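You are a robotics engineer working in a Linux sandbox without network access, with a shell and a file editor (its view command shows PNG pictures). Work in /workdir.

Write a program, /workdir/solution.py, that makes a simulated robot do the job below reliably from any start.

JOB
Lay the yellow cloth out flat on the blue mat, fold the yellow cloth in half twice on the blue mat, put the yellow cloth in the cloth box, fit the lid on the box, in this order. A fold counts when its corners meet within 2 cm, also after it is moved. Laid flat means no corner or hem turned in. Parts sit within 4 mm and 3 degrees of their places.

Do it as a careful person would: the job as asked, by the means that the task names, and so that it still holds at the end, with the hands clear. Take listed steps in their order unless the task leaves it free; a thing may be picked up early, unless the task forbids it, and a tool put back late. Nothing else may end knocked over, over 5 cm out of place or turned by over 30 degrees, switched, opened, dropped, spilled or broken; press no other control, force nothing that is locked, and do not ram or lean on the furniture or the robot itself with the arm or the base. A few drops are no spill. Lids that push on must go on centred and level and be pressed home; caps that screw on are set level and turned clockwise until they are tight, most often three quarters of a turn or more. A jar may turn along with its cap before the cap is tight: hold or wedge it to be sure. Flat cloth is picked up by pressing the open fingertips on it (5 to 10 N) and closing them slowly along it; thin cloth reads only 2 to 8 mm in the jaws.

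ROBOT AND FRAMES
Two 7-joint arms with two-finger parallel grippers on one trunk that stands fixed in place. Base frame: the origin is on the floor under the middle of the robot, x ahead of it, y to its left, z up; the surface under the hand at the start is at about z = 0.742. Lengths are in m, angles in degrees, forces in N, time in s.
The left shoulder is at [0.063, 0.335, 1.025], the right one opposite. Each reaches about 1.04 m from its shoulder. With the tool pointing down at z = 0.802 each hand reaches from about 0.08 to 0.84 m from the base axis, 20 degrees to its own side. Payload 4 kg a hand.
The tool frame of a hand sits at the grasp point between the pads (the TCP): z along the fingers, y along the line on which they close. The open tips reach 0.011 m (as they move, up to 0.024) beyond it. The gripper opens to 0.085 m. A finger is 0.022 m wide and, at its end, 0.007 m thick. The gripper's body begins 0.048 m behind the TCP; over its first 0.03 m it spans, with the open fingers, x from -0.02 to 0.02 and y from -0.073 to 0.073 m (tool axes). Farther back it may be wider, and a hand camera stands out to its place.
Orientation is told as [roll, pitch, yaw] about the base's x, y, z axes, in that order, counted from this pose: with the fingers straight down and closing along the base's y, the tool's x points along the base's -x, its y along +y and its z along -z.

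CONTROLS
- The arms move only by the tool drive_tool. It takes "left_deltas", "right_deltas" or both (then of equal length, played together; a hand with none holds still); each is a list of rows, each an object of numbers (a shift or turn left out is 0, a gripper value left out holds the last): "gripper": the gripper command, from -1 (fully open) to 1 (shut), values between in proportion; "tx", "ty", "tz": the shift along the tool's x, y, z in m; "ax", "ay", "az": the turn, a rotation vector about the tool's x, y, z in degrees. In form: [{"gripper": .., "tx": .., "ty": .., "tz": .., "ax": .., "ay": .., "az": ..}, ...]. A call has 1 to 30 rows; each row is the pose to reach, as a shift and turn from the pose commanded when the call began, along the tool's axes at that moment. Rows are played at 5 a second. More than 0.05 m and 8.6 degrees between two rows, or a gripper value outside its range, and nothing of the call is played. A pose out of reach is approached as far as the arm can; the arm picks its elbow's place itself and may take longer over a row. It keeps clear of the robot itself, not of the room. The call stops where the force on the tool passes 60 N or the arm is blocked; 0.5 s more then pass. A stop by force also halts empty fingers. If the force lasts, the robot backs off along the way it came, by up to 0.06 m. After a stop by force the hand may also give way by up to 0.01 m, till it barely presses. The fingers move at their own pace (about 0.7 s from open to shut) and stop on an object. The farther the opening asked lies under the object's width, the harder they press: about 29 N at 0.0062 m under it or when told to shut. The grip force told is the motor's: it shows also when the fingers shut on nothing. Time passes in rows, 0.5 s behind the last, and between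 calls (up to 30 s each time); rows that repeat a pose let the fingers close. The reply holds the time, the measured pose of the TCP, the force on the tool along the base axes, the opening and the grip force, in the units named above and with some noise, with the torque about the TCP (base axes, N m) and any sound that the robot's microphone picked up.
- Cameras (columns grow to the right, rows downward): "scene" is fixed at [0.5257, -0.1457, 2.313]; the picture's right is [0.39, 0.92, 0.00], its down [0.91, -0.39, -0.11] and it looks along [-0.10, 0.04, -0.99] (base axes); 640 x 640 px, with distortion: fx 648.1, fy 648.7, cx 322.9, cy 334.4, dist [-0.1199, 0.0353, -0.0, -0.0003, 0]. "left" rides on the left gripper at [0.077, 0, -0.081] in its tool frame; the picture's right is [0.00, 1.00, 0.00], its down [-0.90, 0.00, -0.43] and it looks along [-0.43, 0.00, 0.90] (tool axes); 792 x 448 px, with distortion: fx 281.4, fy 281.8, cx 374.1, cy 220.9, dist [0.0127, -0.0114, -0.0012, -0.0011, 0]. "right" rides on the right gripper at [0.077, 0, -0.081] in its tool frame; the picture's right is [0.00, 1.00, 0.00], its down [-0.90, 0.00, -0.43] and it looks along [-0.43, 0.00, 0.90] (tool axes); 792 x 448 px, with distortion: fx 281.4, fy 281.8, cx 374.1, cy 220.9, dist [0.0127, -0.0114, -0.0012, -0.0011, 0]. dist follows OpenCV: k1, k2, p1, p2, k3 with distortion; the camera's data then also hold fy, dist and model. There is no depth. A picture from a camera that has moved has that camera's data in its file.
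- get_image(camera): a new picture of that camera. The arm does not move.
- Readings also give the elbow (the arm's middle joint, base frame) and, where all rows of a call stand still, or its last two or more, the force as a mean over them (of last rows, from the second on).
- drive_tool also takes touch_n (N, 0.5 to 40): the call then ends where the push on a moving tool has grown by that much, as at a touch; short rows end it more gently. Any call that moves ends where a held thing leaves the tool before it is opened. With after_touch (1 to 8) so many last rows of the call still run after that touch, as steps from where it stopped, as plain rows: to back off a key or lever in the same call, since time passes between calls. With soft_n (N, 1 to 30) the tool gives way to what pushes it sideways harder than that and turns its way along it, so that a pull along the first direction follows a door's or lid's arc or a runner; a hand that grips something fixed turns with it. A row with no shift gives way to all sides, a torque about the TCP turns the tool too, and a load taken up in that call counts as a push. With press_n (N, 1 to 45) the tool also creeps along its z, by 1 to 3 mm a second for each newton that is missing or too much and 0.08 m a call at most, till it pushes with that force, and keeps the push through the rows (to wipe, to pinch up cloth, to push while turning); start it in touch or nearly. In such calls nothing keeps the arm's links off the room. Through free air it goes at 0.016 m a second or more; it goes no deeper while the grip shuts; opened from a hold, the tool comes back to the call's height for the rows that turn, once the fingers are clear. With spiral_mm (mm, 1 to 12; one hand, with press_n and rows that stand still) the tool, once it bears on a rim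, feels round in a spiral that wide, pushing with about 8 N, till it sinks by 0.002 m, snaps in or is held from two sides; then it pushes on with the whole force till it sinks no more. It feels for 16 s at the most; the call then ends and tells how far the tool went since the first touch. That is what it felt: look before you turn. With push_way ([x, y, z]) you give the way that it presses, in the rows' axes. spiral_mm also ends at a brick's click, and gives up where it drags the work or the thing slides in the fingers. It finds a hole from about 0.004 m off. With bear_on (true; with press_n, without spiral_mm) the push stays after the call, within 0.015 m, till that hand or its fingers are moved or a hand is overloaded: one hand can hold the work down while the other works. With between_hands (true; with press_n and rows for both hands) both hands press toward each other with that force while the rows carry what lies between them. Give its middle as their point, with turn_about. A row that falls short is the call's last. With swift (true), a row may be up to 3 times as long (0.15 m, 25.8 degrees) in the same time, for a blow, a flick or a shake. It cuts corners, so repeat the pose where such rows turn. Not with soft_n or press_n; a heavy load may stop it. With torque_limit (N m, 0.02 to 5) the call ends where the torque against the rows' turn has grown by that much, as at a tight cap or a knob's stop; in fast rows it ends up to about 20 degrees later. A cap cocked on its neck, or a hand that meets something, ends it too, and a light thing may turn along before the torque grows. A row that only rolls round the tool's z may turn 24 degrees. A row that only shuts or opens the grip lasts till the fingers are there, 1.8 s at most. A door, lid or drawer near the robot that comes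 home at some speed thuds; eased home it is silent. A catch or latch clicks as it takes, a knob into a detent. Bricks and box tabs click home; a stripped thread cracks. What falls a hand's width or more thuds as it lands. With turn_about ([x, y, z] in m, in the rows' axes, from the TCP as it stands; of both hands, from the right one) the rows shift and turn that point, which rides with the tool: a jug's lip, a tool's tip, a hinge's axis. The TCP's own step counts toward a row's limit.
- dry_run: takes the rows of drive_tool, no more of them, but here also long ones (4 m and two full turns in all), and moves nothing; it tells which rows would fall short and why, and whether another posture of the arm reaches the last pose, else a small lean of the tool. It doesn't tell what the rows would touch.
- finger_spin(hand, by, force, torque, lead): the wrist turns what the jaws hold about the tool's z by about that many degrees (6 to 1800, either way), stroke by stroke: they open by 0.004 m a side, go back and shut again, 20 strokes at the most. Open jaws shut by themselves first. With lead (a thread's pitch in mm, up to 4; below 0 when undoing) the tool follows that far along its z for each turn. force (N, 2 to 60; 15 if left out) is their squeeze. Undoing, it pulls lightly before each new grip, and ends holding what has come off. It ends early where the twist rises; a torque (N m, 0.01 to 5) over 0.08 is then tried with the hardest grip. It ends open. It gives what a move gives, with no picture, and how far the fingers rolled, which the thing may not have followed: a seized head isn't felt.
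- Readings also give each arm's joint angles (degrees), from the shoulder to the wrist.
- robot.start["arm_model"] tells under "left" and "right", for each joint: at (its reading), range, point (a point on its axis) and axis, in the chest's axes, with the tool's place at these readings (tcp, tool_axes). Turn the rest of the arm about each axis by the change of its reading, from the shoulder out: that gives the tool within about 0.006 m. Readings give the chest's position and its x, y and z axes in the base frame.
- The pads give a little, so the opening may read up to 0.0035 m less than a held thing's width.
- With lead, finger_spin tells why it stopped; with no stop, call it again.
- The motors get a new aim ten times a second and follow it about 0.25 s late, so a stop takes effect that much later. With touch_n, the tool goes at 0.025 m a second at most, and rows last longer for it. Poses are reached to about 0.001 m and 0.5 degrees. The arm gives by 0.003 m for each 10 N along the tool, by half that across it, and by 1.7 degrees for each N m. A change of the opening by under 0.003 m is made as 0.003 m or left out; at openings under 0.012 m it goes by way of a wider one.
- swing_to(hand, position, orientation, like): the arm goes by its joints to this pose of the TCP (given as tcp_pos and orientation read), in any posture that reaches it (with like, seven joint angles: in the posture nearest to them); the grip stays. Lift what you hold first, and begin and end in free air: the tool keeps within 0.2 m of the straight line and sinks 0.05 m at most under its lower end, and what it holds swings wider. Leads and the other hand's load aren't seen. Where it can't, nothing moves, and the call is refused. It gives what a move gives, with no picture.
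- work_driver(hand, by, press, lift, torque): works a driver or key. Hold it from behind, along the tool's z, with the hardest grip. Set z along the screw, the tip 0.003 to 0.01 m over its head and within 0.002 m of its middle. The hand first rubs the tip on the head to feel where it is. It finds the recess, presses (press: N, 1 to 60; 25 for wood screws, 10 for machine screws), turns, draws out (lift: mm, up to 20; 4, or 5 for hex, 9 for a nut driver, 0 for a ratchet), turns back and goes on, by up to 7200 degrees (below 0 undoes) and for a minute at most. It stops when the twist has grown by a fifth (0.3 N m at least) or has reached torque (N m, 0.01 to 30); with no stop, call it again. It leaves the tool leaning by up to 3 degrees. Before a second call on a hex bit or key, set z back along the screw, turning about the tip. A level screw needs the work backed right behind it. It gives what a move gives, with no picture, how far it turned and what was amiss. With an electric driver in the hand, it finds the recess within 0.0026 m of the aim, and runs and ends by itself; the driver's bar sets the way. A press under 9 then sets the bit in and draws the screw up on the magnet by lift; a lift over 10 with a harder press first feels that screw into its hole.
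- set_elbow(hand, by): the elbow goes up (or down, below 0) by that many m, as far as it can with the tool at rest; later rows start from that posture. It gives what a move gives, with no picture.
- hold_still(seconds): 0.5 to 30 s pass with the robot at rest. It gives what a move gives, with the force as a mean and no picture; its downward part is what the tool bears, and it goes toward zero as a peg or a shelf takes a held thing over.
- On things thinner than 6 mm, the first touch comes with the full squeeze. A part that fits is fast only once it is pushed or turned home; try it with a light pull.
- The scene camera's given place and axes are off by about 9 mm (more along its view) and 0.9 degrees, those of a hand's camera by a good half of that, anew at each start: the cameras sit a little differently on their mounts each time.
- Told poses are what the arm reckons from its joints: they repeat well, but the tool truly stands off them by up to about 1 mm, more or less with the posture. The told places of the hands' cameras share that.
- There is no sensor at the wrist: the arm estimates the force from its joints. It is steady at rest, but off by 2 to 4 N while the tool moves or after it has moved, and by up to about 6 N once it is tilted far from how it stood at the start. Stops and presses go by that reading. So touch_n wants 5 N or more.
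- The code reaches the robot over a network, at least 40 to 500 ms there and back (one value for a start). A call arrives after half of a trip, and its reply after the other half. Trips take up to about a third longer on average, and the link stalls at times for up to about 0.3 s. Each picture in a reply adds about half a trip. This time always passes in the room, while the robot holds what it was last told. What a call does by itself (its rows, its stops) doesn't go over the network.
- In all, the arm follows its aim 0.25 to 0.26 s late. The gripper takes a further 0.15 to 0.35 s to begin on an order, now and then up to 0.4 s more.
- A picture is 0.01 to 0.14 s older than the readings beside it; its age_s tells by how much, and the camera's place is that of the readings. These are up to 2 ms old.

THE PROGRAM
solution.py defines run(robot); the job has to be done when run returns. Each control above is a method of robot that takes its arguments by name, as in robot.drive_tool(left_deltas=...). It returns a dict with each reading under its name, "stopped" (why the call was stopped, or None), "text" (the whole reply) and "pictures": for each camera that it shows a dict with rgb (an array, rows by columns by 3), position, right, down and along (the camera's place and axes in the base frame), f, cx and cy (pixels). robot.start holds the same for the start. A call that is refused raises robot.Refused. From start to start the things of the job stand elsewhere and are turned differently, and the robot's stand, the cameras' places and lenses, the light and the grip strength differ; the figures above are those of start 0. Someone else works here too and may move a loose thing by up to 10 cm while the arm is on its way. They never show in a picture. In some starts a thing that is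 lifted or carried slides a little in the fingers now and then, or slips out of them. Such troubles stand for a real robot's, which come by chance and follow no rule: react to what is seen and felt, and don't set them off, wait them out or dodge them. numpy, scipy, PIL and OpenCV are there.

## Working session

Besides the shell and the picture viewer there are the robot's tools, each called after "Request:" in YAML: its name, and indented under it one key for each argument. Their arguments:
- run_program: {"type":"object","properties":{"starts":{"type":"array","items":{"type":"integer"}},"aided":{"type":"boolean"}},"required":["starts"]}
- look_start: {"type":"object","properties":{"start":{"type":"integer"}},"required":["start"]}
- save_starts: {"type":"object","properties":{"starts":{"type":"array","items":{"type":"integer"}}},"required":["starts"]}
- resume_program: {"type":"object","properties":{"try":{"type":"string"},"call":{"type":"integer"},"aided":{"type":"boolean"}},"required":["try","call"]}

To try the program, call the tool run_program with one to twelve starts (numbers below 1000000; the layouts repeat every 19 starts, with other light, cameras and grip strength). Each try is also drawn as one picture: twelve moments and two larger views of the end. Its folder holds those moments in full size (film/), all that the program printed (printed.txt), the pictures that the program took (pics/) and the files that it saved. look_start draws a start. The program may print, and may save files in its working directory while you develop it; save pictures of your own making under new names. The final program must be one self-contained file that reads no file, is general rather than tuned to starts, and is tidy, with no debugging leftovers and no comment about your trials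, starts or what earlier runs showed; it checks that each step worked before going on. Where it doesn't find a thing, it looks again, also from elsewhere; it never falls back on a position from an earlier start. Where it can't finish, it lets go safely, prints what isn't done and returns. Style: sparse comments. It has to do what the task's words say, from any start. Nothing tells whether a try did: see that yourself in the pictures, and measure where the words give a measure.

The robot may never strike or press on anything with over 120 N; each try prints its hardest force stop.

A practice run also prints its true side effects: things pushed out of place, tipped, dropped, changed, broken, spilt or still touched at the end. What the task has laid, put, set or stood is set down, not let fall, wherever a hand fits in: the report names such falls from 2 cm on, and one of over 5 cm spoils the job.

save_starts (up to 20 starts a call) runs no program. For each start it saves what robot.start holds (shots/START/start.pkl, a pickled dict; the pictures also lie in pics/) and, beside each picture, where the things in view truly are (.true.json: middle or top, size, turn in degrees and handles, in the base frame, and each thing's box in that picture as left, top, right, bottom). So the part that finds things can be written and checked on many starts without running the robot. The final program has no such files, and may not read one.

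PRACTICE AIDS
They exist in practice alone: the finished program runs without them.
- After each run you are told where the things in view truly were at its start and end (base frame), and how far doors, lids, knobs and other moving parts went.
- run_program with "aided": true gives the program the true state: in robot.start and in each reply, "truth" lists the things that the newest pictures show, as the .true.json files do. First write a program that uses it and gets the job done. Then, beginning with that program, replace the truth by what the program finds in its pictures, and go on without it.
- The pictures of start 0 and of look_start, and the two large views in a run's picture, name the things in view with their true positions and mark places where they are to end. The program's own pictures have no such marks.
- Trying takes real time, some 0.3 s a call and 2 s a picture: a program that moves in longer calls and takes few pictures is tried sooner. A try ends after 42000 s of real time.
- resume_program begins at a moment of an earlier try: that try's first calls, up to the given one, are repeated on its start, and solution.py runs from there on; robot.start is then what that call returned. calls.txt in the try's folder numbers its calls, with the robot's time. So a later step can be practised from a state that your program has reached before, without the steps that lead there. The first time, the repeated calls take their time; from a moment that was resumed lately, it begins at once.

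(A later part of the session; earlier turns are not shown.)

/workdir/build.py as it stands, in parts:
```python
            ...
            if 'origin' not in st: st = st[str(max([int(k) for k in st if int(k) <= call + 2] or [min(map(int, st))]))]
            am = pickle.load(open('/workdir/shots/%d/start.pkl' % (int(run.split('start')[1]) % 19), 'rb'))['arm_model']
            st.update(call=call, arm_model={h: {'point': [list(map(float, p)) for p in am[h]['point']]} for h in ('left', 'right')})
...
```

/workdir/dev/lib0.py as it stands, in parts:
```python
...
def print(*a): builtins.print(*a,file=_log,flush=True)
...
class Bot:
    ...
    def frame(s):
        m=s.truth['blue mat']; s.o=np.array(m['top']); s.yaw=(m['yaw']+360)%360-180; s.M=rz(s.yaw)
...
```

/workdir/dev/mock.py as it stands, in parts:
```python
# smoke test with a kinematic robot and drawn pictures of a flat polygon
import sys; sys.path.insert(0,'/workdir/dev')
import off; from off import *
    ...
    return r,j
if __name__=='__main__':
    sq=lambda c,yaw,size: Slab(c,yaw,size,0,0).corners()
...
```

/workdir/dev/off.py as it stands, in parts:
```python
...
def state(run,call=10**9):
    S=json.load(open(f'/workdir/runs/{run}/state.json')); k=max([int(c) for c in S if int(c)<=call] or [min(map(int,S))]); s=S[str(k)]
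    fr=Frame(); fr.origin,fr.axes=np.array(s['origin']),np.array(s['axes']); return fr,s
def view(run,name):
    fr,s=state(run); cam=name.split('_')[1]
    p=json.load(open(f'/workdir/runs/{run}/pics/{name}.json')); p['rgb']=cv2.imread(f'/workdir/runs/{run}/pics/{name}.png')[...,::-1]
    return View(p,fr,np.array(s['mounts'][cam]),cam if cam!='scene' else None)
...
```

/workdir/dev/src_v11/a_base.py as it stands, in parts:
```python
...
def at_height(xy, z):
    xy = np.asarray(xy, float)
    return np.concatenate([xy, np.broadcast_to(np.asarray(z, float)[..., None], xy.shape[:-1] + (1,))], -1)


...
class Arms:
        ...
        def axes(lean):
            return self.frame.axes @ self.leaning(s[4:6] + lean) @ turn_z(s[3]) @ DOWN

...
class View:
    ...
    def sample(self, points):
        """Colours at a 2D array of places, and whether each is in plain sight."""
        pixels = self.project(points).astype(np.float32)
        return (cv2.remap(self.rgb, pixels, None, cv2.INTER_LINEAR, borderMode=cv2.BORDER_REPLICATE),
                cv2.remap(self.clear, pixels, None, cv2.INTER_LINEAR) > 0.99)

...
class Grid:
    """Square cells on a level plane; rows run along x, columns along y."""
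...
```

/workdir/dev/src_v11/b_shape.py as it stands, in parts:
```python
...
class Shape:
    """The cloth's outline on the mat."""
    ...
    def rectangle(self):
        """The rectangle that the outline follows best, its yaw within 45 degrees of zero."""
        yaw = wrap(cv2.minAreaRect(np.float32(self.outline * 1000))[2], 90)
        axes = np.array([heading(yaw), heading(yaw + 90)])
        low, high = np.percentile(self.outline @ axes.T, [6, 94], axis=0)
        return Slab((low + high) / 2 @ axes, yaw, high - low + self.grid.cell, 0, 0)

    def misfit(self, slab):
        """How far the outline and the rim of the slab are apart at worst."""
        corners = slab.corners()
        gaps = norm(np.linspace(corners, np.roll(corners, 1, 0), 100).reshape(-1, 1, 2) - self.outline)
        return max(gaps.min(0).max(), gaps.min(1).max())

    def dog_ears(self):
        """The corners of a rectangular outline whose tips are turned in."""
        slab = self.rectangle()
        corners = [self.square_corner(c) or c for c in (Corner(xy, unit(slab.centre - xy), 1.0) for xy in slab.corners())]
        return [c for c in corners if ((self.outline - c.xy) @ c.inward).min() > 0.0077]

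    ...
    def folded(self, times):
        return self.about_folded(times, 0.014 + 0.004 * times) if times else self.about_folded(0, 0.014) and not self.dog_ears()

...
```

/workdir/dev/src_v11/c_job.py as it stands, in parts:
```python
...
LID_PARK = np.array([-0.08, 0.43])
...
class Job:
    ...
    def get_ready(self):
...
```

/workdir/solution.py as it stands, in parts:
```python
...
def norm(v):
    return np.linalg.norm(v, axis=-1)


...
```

```bash
cd /workdir && cp solution.py dev/solution_B.py && python3 - <<'E'
import numpy as np, itertools
C={102:[[0.337, -0.336, 0.749], [0.354, -0.329, 0.747], [0.355, -0.324, 0.747], [0.344, -0.328, 0.754]],
103:[[0.315, -0.239, 0.748], [0.32, -0.25, 0.762], [0.323, -0.245, 0.747], [0.324, -0.24, 0.747]],
104:[[0.525, 0.117, 0.743], [0.524, 0.083, 0.746], [0.522, 0.076, 0.743], [0.524, 0.086, 0.746]],
105:[[0.359, -0.325, 0.749], [0.363, -0.337, 0.747], [0.36, -0.328, 0.747], [0.355, -0.326, 0.747]],
106:[[0.414, -0.268, 0.747], [0.409, -0.261, 0.748], [0.402, -0.26, 0.748], [0.4, -0.277, 0.747]],
107:[[0.439, -0.199, 0.749], [0.434, -0.199, 0.748], [0.432, -0.2, 0.747], [0.437, -0.207, 0.747]],
108:[[0.407, -0.273, 0.765], [0.406, -0.276, 0.747], [0.408, -0.271, 0.748], [0.409, -0.274, 0.763]],
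109:[[0.424, -0.295, 0.748], [0.412, -0.294, 0.747], [0.422, -0.296, 0.749], [0.425, -0.301, 0.747]],
110:[[0.477, -0.191, 0.751], [0.479, -0.192, 0.747], [0.48, -0.181, 0.748], [0.481, -0.181, 0.752]],
111:[[0.487, -0.176, 0.751], [0.492, -0.178, 0.747], [0.493, -0.175, 0.747], [0.49, -0.175, 0.75]],
113:[[0.467, -0.214, 0.748], [0.467, -0.231, 0.747], [0.472, -0.214, 0.75], [0.464, -0.214, 0.749]]}
for k,c in C.items():
    c=np.array(c); print(k, [(i,j,round(np.linalg.norm(c[i]-c[j])*1000,1)) for i,j in itertools.combinations(range(4),2)])
E
ls runs/103_start104 runs/103_start104/film; ls runs/103_start104/pics | wc -l; head -c 1500 runs/103_start104/calls.txt
```

```text
102 [(0, 1, np.float64(18.5)), (0, 2, np.float64(21.7)), (0, 3, np.float64(11.7)), (1, 2, np.float64(5.1)), (1, 3, np.float64(12.2)), (2, 3, np.float64(13.6))]
103 [(0, 1, np.float64(18.5)), (0, 2, np.float64(10.0)), (0, 3, np.float64(9.1)), (1, 2, np.float64(16.1)), (1, 3, np.float64(18.5)), (2, 3, np.float64(5.1))]
104 [(0, 1, np.float64(34.1)), (0, 2, np.float64(41.1)), (0, 3, np.float64(31.2)), (1, 2, np.float64(7.9)), (1, 3, np.float64(3.0)), (2, 3, np.float64(10.6))]
105 [(0, 1, np.float64(12.8)), (0, 2, np.float64(3.7)), (0, 3, np.float64(4.6)), (1, 2, np.float64(9.5)), (1, 3, np.float64(13.6)), (2, 3, np.float64(5.4))]
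106 [(0, 1, np.float64(8.7)), (0, 2, np.float64(14.5)), (0, 3, np.float64(16.6)), (1, 2, np.float64(7.1)), (1, 3, np.float64(18.4)), (2, 3, np.float64(17.1))]
107 [(0, 1, np.float64(5.1)), (0, 2, np.float64(7.3)), (0, 3, np.float64(8.5)), (1, 2, np.float64(2.4)), (1, 3, np.float64(8.6)), (2, 3, np.float64(8.6))]
108 [(0, 1, np.float64(18.3)), (0, 2, np.float64(17.1)), (0, 3, np.float64(3.0)), (1, 2, np.float64(5.5)), (1, 3, np.float64(16.4)), (2, 3, np.float64(15.3))]
109 [(0, 1, np.float64(12.1)), (0, 2, np.float64(2.4)), (0, 3, np.float64(6.2)), (1, 2, np.float64(10.4)), (1, 3, np.float64(14.8)), (2, 3, np.float64(6.2))]
110 [(0, 1, np.float64(4.6)), (0, 2, np.float64(10.9)), (0, 3, np.float64(10.8)), (1, 2, np.float64(11.1)), (1, 3, np.float64(12.2)), (2, 3, np.float64(4.1))]
111 [(0, 1, np.float64(6.7)), (0, 2, np.float64(7.3)), (0, 3, np.float64(3.3)), (1, 2, np.float64(3.2)), (1, 3, np.float64(4.7)), (2, 3, np.float64(4.2))]
113 [(0, 1, np.float64(17.0)), (0, 2, np.float64(5.4)), (0, 3, np.float64(3.2)), (1, 2, np.float64(18.0)), (1, 3, np.float64(17.4)), (2, 3, np.float64(8.1))]
runs/103_start104:
calls.txt
film
film.png
pics
printed.txt
solution.py

runs/103_start104/film:
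00_0s.png
01_55s.png
02_99s.png
03_179s.png
04_310s.png
05_430s.png
06_662s.png
07_866s.png
08_1066s.png
09_1320s.png
10_1546s.png
11_1897s.png
414
1 1.6 s drive_tool
2 4.0 s swing_to
3 6.6 s swing_to
4 6.8 s get_image
5 7.2 s get_image
6 10.2 s drive_tool
7 10.5 s get_image
8 10.9 s get_image
9 17.1 s drive_tool
10 17.4 s get_image
11 17.8 s get_image
12 20.7 s drive_tool
13 20.9 s get_image
14 21.3 s get_image
15 24.3 s drive_tool
16 24.5 s get_image
17 24.9 s get_image
18 27.6 s drive_tool
19 27.8 s get_image
20 28.2 s get_image
21 30.0 s drive_tool
22 32.4 s drive_tool
23 34.1 s drive_tool
24 34.3 s get_image
25 36.2 s drive_tool
26 36.4 s get_image
27 39.5 s drive_tool
28 41.2 s drive_tool
29 42.4 s drive_tool
30 42.6 s get_image
31 44.9 s drive_tool
32 46.8 s drive_tool
33 48.6 s drive_tool
34 51.3 s drive_tool
35 51.5 s get_image
36 55.1 s drive_tool
37 55.3 s get_image
38 55.7 s get_image
39 59.3 s drive_tool
40 61.8 s drive_tool
41 62.0 s get_image
42 63.4 s drive_tool
43 64.5 s drive_tool
44 66.5 s drive_tool
45 74.7 s drive_tool
46 76.1 s drive_tool
47 82.9 s drive_tool
48 86.6 s drive_tool
49 88.1 s drive_tool
50 91.0 s drive_tool
51 91.3 s get_image
52 93.4 s drive_tool
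53 93.6 s get_image
54 96.3 s drive_tool
55 96.5 s get_image
56 98.6 s drive_tool
57 99.7 s drive_tool
58 101.8 s drive_tool
59 106.3 s drive_tool
60 107.7 s drive_tool
61 111.2 s drive_tool
62 113.2 s drive_tool
63 115.7 s drive_tool
64 118.1 s drive_tool
65 123.4 s drive_tool
66 123.6 s get_image
67 124.0 s get_image
68 126.1 s drive_tool
69 128.7 s drive_tool
70 132.2 s drive_tool
71 132.5 s get_image
72 132.9 s get_image
73 138.0 s drive_
```

```bash
cd /workdir && ls runs/103_start104/pics | head -12; cat runs/103_start104/pics/$(ls runs/103_start104/pics | grep json | sed -n 20p); echo; cat dev/off.py; ls dev | tr '\n' ' '
```

```text
000_left.json
000_left.png
000_right.json
000_right.png
000_scene.json
000_scene.png
005_left.json
005_left.png
006_right.json
006_right.png
008_left.json
008_left.png
{"position": [0.4629, 0.2263, 1.1789], "right": [-0.0853, 0.9963, -0.0026], "down": [0.8995, 0.0781, 0.4299], "along": [0.4285, 0.0343, -0.9029], "f": 281.4, "cx": 374.1, "cy": 220.9, "fy": 281.8, "dist": [0.0127, -0.0114, -0.0012, -0.0011, 0], "model": "radial", "age_s": 0.02}
# offline helpers: load the sources, a run's state and its pictures
import glob,json,re,sys,types,os
src=''.join(open(f).read() for f in sorted(glob.glob('/workdir/src/[a-z]_*.py')))
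src='\n'.join(l for l in src.split('\n') if '#DBG' not in l)
exec(compile(src,'src','exec'))
def state(run,call=10**9):
    S=json.load(open(f'/workdir/runs/{run}/state.json')); k=max([int(c) for c in S if int(c)<=call] or [min(map(int,S))]); s=S[str(k)]
    fr=Frame(); fr.origin,fr.axes=np.array(s['origin']),np.array(s['axes']); return fr,s
def view(run,name):
    fr,s=state(run); cam=name.split('_')[1]
    p=json.load(open(f'/workdir/runs/{run}/pics/{name}.json')); p['rgb']=cv2.imread(f'/workdir/runs/{run}/pics/{name}.png')[...,::-1]
    return View(p,fr,np.array(s['mounts'][cam]),cam if cam!='scene' else None)
def pic_of(run,call):
    calls=[x.split() for x in open(f'/workdir/runs/{run}/calls.txt') if x[0].isdigit()]
    pics=sorted((p for p in glob.glob(f'/workdir/runs/{run}/pics/*.png') if '/000_' not in p),key=lambda p:int(os.path.basename(p).split('_')[0]))
    ks=[int(x[0]) for x in calls if x[3].startswith('get_image')][-len(pics):]
    return os.path.basename(pics[max(i for i,k in enumerate(ks) if k<=call)])[:-4]
def view_at(run,call): return view(run,pic_of(run,call))
arm.py balls.py c.sh c_job_old.py clear.py corner.py cv.py e1.py e2.py e3.py e4.py e5.py e6.py ears.py ed.py ends.py ev.sh f1s.py f2.py f2s.py f2t.py f_fold_off16.py fingers.py flat.py folds.py fv.py g.sh g2.sh geo.py grabs.py hems.py hid.py hood.py k.sh kin.py knobs.py l2.sh lg.sh lib0.py maps.py mock.py mont.py off.py pg.py pick.py picks.py plan.py posture.py qs.py raw.py seq.py sides.py sm.sh snaps.py solution_B.py sq.py src_v1 src_v10 src_v11 src_v2 src_v3 src_v4 src_v5 src_v6 src_v7 src_v8 src_v9 st.py stages.py strips.py sv.sh tip.py tips.py tops.py tops2.py trails.py x1.py x10.py x11.py x12.py x13.py x14.py x15.py x16.py x17.py x18.py x19.py x2.py x20.py x21.py x22.py x23.py x24.py x25.py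 x26.py x27.py x28.py x29.py x3.py x30.py x31.py x32.py x33.py x34.py x35.py x36.py x37.py x38.py x39.py x4.py x40.py x41.py x42.py x43.py x44.py x45.py x46.py x47.py x48.py x49.py x5.py x50.py x6.py x7.py x8.py x9.py x9_m3.py zoom.py 
```

View /workdir/runs/103_start104/film.png

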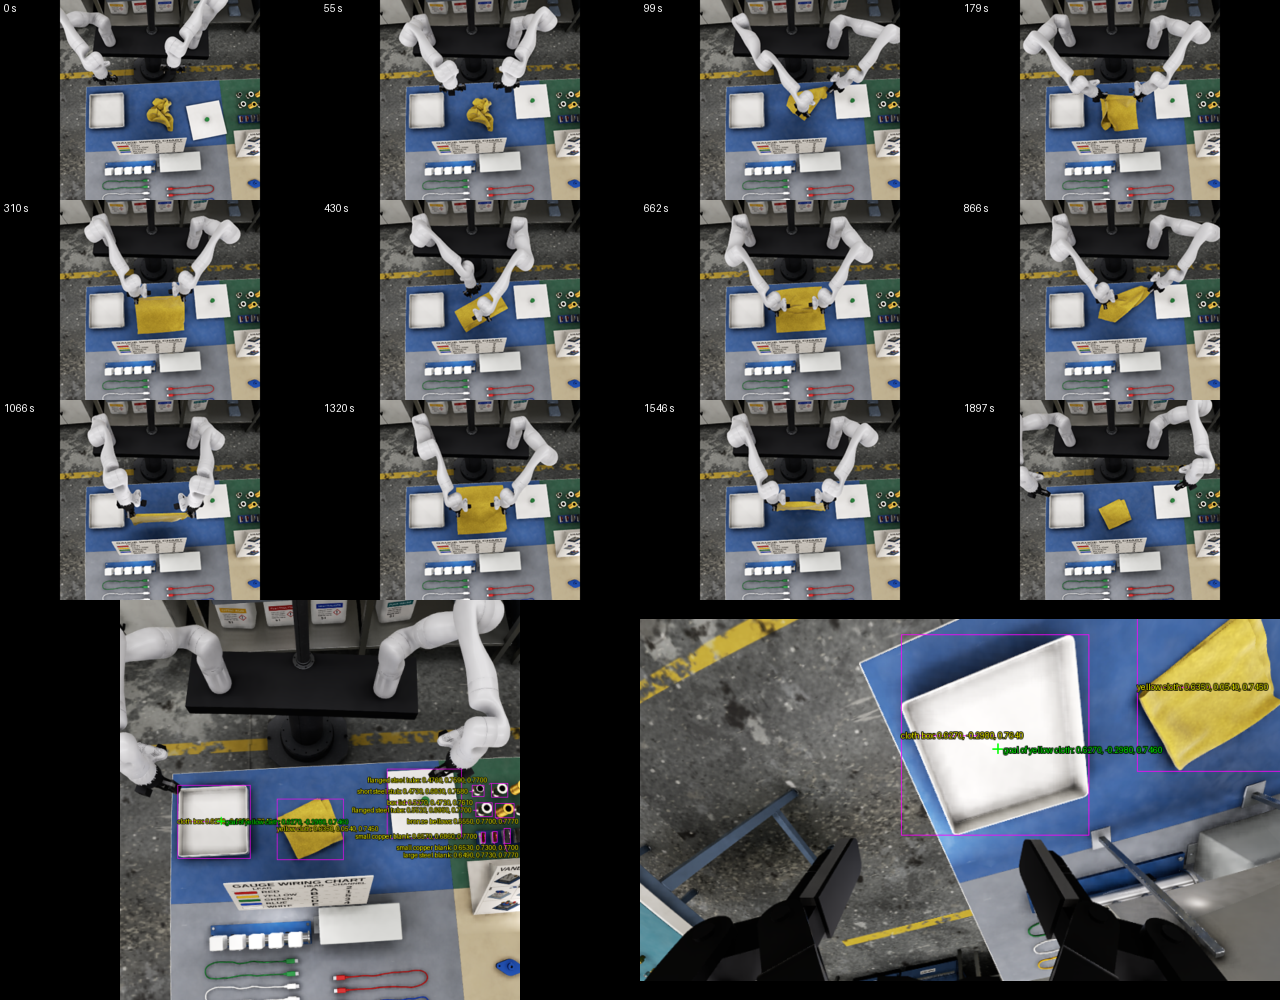

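```bash
cd /workdir && cat > dev/restate.py <<'E'
# rebuild state.json of an unaided run from its pictures; contact sheet of surveys
import sys; sys.path.insert(0,'/workdir/dev')
from off import *
import pickle
def pics(run):
    return [os.path.basename(p)[:-4] for p in sorted((p for p in glob.glob(f'/workdir/runs/{run}/pics/*.png') if '/000_' not in p),key=lambda p:int(os.path.basename(p).split('_')[0]))]
def load(run,name):
    p=json.load(open(f'/workdir/runs/{run}/pics/{name}.json')); p['rgb']=cv2.imread(f'/workdir/runs/{run}/pics/{name}.png')[...,::-1]; return p
def restate(run):
    if os.path.exists(f'/workdir/runs/{run}/state.json'): return
    names=iter(pics(run))
    class R:
        start=pickle.load(open('/workdir/shots/%d/start.pkl'%(int(run.split('start')[1])%19),'rb'))
        class Refused(Exception): pass
        def get_image(self,camera):
            n=next(names); assert camera in n,(n,camera); return {'pictures':{camera:load(run,n)}}
    j=Job(R()); j.move=lambda *a,**k:None; j.arms.swing_home=lambda h:None
    j.get_ready()
    sl=lambda s:dict(centre=list(s.centre),yaw=s.yaw)
    json.dump({'20':dict(origin=j.frame.origin.tolist(),axes=j.frame.axes.tolist(),mounts={k:v.tolist() for k,v in j.mounts.items()},box=[*j.box.centre,j.box.yaw],lid=[*LID_PARK,j.box.yaw],middle=j.middle)},open(f'/workdir/runs/{run}/state.json','w'))
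def surveys(run):
    P=pics(run); T={int(x.split()[0]):float(x.split()[1]) for x in open(f'/workdir/runs/{run}/calls.txt') if x[0].isdigit()}
    z=lambda n:json.load(open(f'/workdir/runs/{run}/pics/{n}.json'))['position'][2]
    for a,b in zip(P[12:],P[13:]):
        if 'left' in a and 'right' in b and int(b.split('_')[0])==int(a.split('_')[0])+1 and min(z(a),z(b))>1.12:
            yield a,b,T[int(b.split('_')[0])-1]
def sheet(run):
    restate(run); tiles=[]; lines=[]
    g=Grid((-0.3,-0.26),(0.2,0.32),0.002)
    for a,b,t in surveys(run):
        vs=[view(run,a),view(run,b)]
        try:
            s=Shape(vs); r=s.rectangle()
            f=[k for k in range(3) if s.folded(k)]
            txt=f"{int(b.split('_')[0])-1} {t:.0f}s F{f}"; t2=f"{r.size[0]*1000:.0f}x{r.size[1]*1000:.0f} m{s.misfit(r)*1000:.0f} c{s.cover:.2f} e{len(s.dog_ears()) if s.cover>.9 else '-'}"
        except Trouble as e: txt=str(e); t2=''
        lines.append(txt+' '+t2)
        im=[v.sample(at_height(g.xy,0.002))[0] for v in vs]
        im=np.where((g.xy[...,1]>0.04)[...,None],im[0],im[1])[::-1,::-1,::-1].astype(np.uint8).copy()
        for k,x in enumerate((txt,t2)):
            cv2.putText(im,x,(3,14+14*k),0,0.45,(0,0,0),3); cv2.putText(im,x,(3,14+14*k),0,0.45,(255,255,255),1)
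        tiles.append(im)
    n=6
    while len(tiles)%n: tiles.append(tiles[0]*0)
    cv2.imwrite(f'/workdir/loc/sheet_{run}.png',np.vstack([np.hstack(tiles[i:i+n]) for i in range(0,len(tiles),n)]))
    return run,lines
if __name__=='__main__':
    from multiprocessing import Pool
    for run,lines in Pool(6).map(sheet,sys.argv[1:]):
        print(run,len(lines),' '.join(l.split()[0]+l.split()[2] for l in lines).replace('F[]','').replace('[','').replace(']',''))
E
nproc; sed -n 1,100p src/dbg.py | grep -n "RESUME" ; time python3 dev/restate.py $(cd runs; ls -d 103_start*)
```

```text
2
58:    """A job as it stood in an earlier try (RESUME is put in by build.py)."""
59:    robot = DbgRobot(robot); _N[0] = RESUME["call"]
62:    start["arm_model"] = RESUME["arm_model"]; robot.start = start
64:    job.frame.origin, job.frame.axes = np.array(RESUME["origin"]), np.array(RESUME["axes"])
65:    for k, v in RESUME["mounts"].items(): job.mounts[k][:] = v
66:    job.lid = Slab(*RESUME.get("lid", [LID_PARK, 0]), LID, LID_HEIGHT, LID_HEIGHT)
67:    job.box = Slab(*RESUME.get("box", [[-0.046, -0.344], 0]), BOX, 0.002, BOX_HEIGHT)
68:    job.held = dict(RESUME.get("held", {}))multiprocessing.pool.RemoteTraceback: 
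"""
Traceback (most recent call last):
  File "/workdir/dev/restate.py", line 30, in sheet
    for a,b,t in surveys(run):
                 ~~~~~~~^^^^^
  File "/workdir/dev/restate.py", line 26, in surveys
    yield a,b,T[int(b.split('_')[0])-1]
              ~^^^^^^^^^^^^^^^^^^^^^^^^
KeyError: 861
"""

The above exception was the direct cause of the following exception:

Traceback (most recent call last):
  File "/workdir/dev/restate.py", line 49, in <module>
    for run,lines in Pool(6).map(sheet,sys.argv[1:]):
                     ~~~~~~~~~~~^^^^^^^^^^^^^^^^^^^^
KeyError: 861

real	0m22.801s
user	0m41.268s
sys	0m2.645s
```

```bash
cd /workdir && python3 - <<'E'
s=open('dev/restate.py').read()
s=s.replace('''T={int(x.split()[0]):float(x.split()[1]) for x in open(f'/workdir/runs/{run}/calls.txt') if x[0].isdigit()}''','''T=dict(zip(P,[(int(x.split()[0]),float(x.split()[1])) for x in open(f'/workdir/runs/{run}/calls.txt') if x[0].isdigit() and 'get_image' in x]))''')
s=s.replace("yield a,b,T[int(b.split('_')[0])-1]","yield a,b,T[b]").replace('''f"{int(b.split('_')[0])-1} {t:.0f}s F{f}"''','''f"{t[0]} {t[1]:.0f}s F{f}"''')
s=s.replace("box=[*j.box.centre,j.box.yaw],lid=[*LID_PARK,j.box.yaw]","box=[list(j.box.centre),j.box.yaw],lid=[list(LID_PARK),j.box.yaw]").replace("txt=str(e)","txt=f'{t[0]} x none'").replace("Pool(6)","Pool(2)")
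open('dev/restate.py','w').write(s)
E
rm -f runs/103_start*/state.json; time python3 dev/restate.py $(cd runs; ls -d 103_start*); awk '{print $4,$5,$6,$7}' runs/103_start104/calls.txt | sort | uniq -c
```

```text
103_start102 6 38 74 95 104F0 120F1 159F2
103_start103 14 38 56 91 128 162 181 216 252 272 281 303 312F0 328F1 359F2
103_start104 41 38 72 92 114 123 145 154F0 170F1 220 255 276 285F0 301F1 365 399 420 429 451 460 482 491 514 523 534 545 567 576 587F0 603F1 634 657 677 686F0 702 725 745 754 775 784F0 800F1 843
103_start105 6 38 72 92 101F0 117F1 155F2
103_start106 17 38 69 90 116 138 147F0 163F1 188F1 208 228F1 249 258F0 274 296 305F0 321F1 366F2
103_start107 9 38 71 106 133 153 173 182F0 198F1 236F2
103_start108 20 38 74 110 129 149 181 201 244 265 298 334 354 391 412 421 443 452 463F0 479F1 517F2
103_start109 9 38 71 92 114 123 146 155F0 171F1 209F2
103_start110 6 52 86 107 116F0 132F1 192F2
103_start111 6 38 70 90 99F0 115F1 165F2
103_start112 40 38 73 92 114 147 170 192 201F0 217F1 249F2 297 334 355 364 386 395 419 428 449 469 478 489 500 538 573 609 629 650 670 679 702 711 722 745 754 765 776 808 830 851
103_start113 22 38 72 91 111 120 144 153 175 184 195 206 229 238 249F0 265F1 290F1 311 331 351 360F0 376F1 413F2
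    644 drive_tool   
    204 get_image   
      2 swing_to   
real	0m28.443s
user	0m42.649s
sys	0m2.130s
```

View /workdir/loc/sheet_103_start104.png

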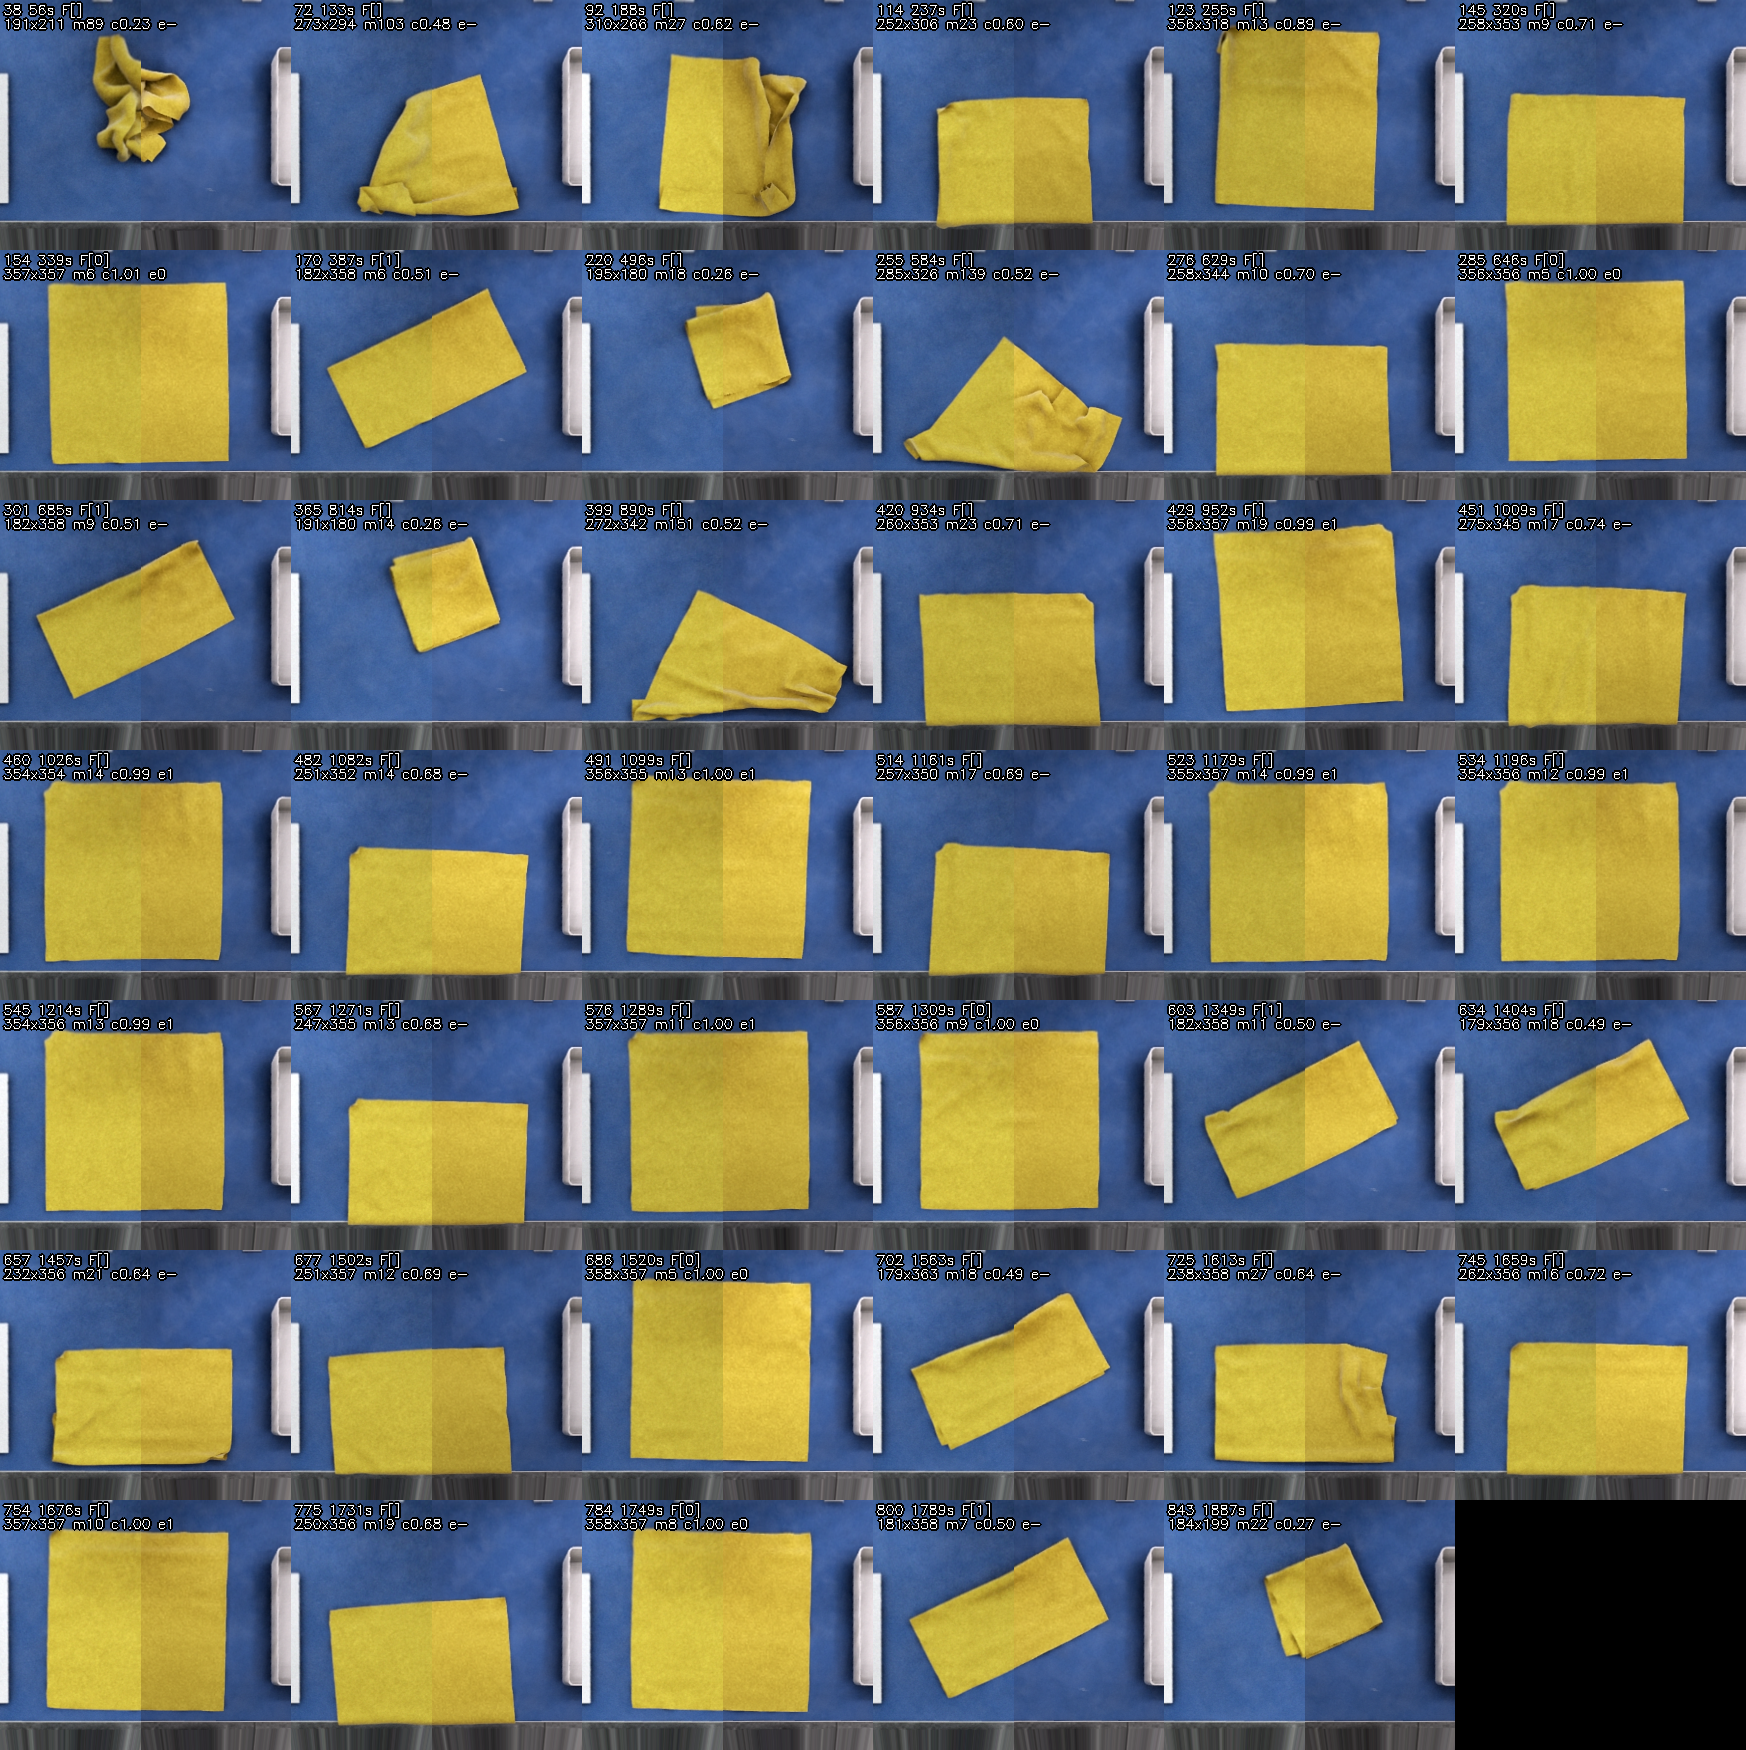

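View /workdir/loc/sheet_103_start112.png

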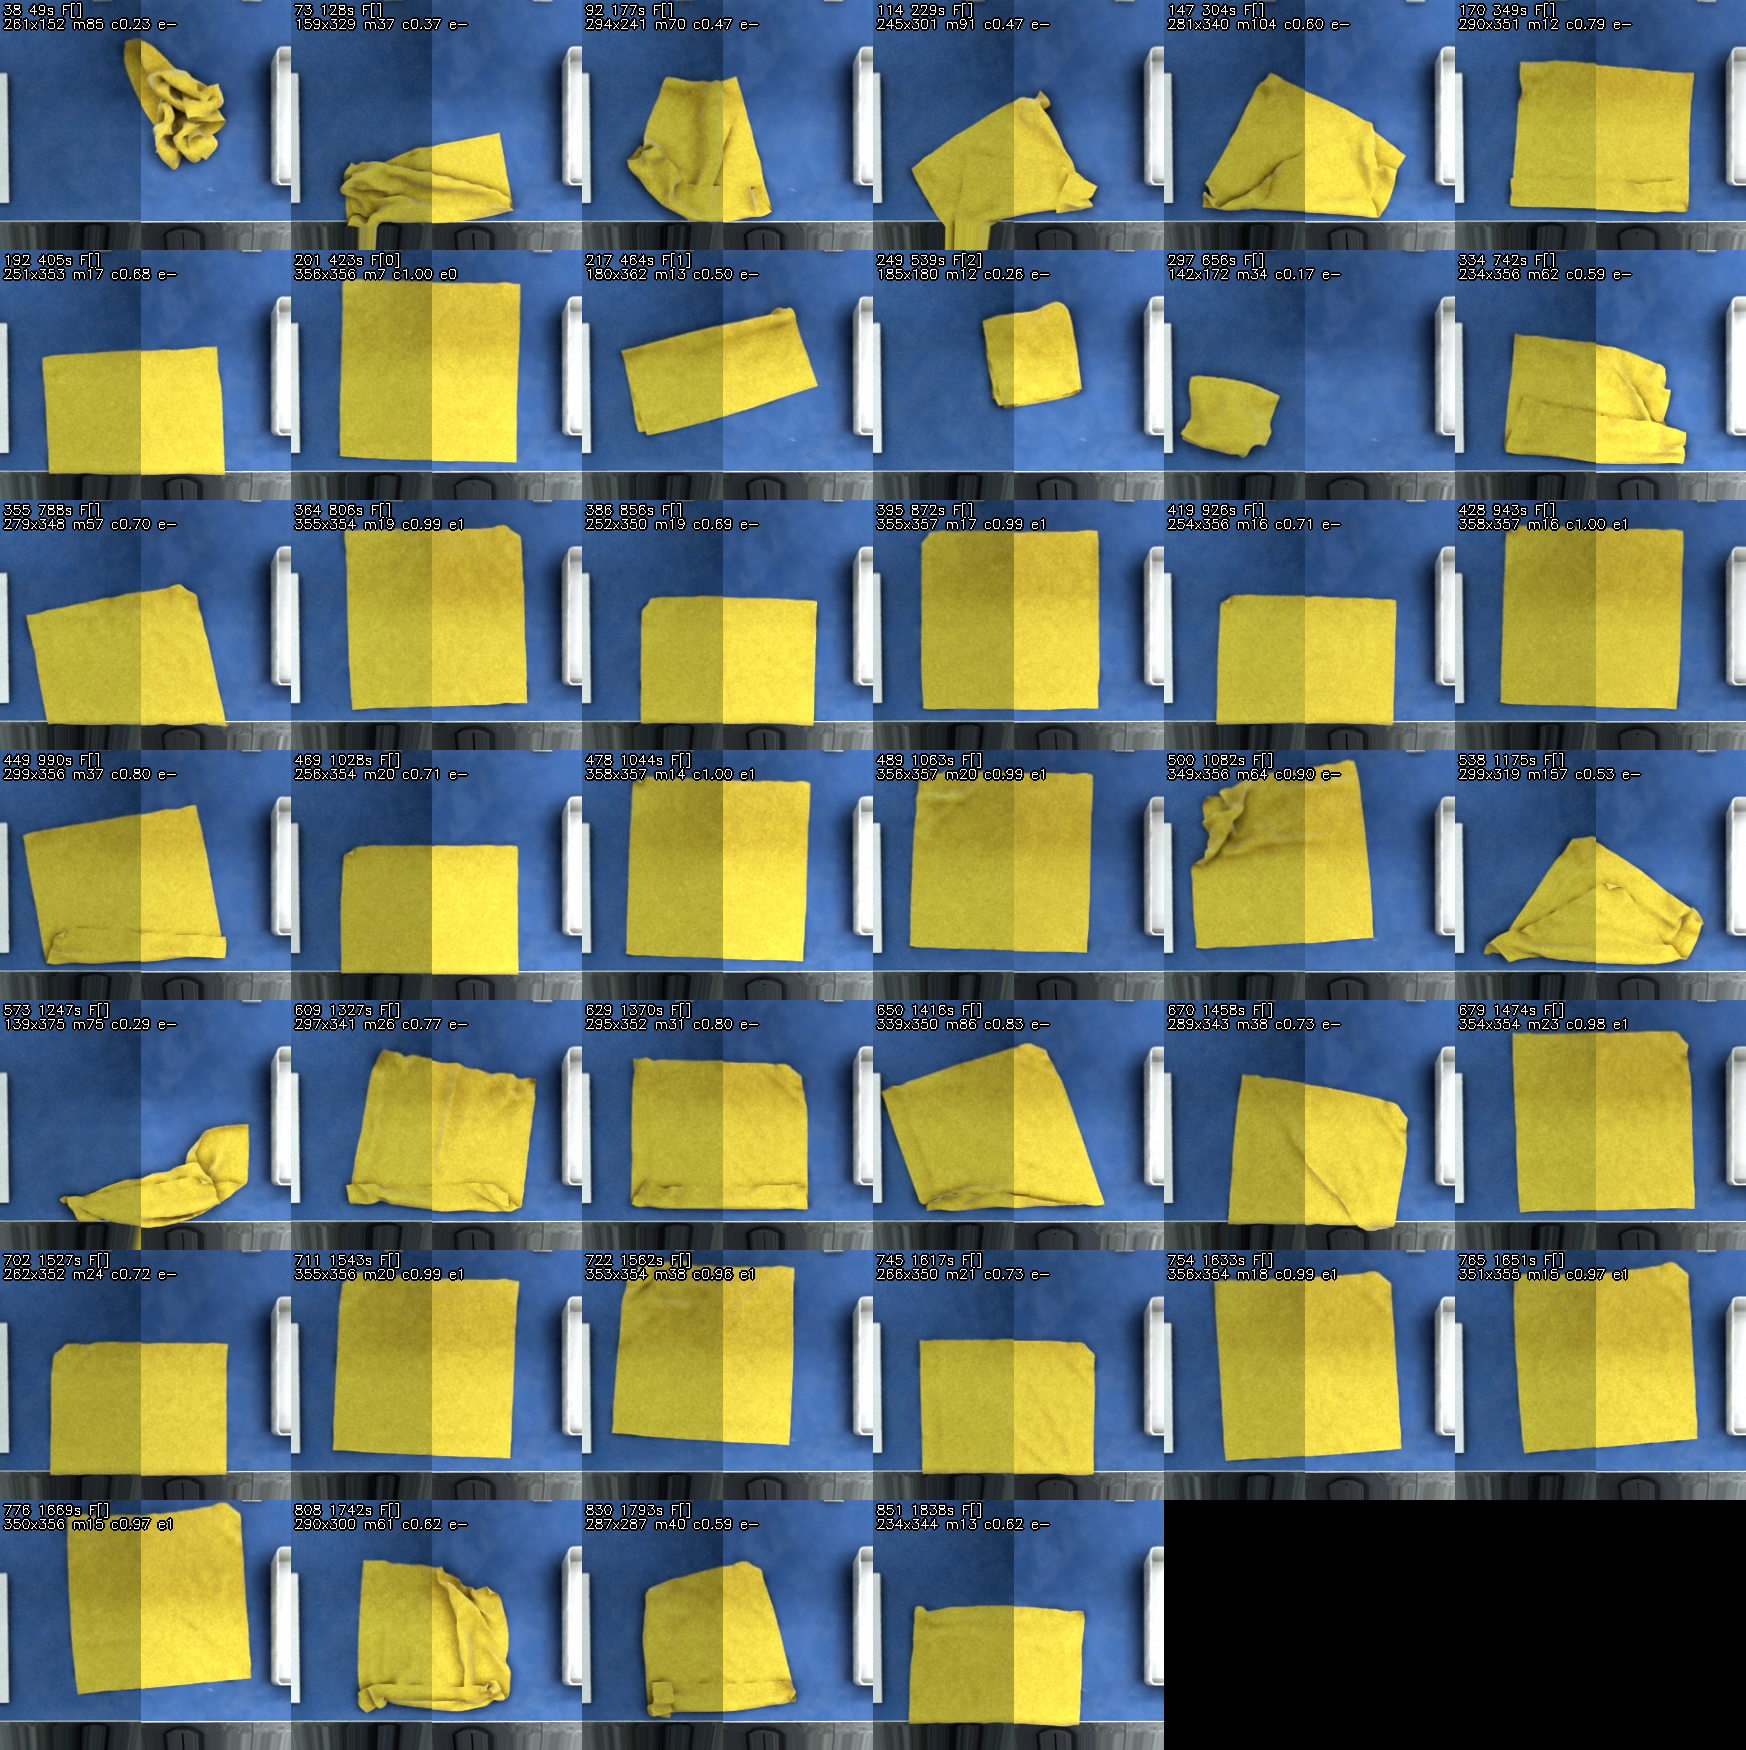

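```bash
cd /workdir && cat > dev/rng.py <<'E'
# montage of the pictures of a run between two calls: RUN a b [scale] [cols]
import sys; sys.path.insert(0,'/workdir/dev')
from restate import *
run,a,b=sys.argv[1],int(sys.argv[2]),int(sys.argv[3]); sc=float(sys.argv[4]) if len(sys.argv)>4 else .7; n=int(sys.argv[5]) if len(sys.argv)>5 else 3
ks=[int(x.split()[0]) for x in open(f'/workdir/runs/{run}/calls.txt') if 'get_image' in x]
tiles=[]
for k,p in zip(ks[-len(pics(run)):],pics(run)):
    if a<=k<=b:
        im=cv2.resize(cv2.imread(f'/workdir/runs/{run}/pics/{p}.png'),None,fx=sc,fy=sc,interpolation=cv2.INTER_AREA)
        cv2.putText(im,f'{k} {p}',(4,18),0,.6,(0,0,255),2); tiles.append(im)
while len(tiles)%n: tiles.append(tiles[0]*0)
cv2.imwrite('/workdir/loc/rng.png',np.vstack([np.hstack(tiles[i:i+n]) for i in range(0,len(tiles),n)]))
E
python3 dev/rng.py 103_start112 216 292 0.7 3; sed -n 249,297p runs/103_start112/calls.txt | awk '{printf "%s:%s:%s ",$1,$2,substr($4,1,3)}'
```

```text
249:538.7:get 250:541.7:dri 251:544.7:dri 252:544.9:get 253:550.5:dri 254:551.7:dri 255:553.3:dri 256:554.8:dri 257:556.2:dri 258:558.1:dri 259:562.8:dri 260:562.9:get 261:567.7:dri 262:569.0:dri 263:570.7:dri 264:572.7:dri 265:573.9:dri 266:575.0:dri 267:579.5:dri 268:579.7:get 269:585.2:dri 270:586.6:dri 271:588.4:dri 272:589.9:dri 273:591.1:dri 274:592.2:dri 275:596.7:dri 276:596.8:get 277:601.0:dri 278:604.1:dri 279:604.3:get 280:606.0:dri 281:607.0:dri 282:608.9:dri 283:617.4:dri 284:618.6:dri 285:626.2:dri 286:633.7:dri 287:640.5:dri 288:644.0:dri 289:645.3:dri 290:648.1:dri 291:648.3:get 292:650.0:dri 293:650.2:get 294:652.8:dri 295:655.8:dri 296:656.0:get 297:656.2:get 
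```

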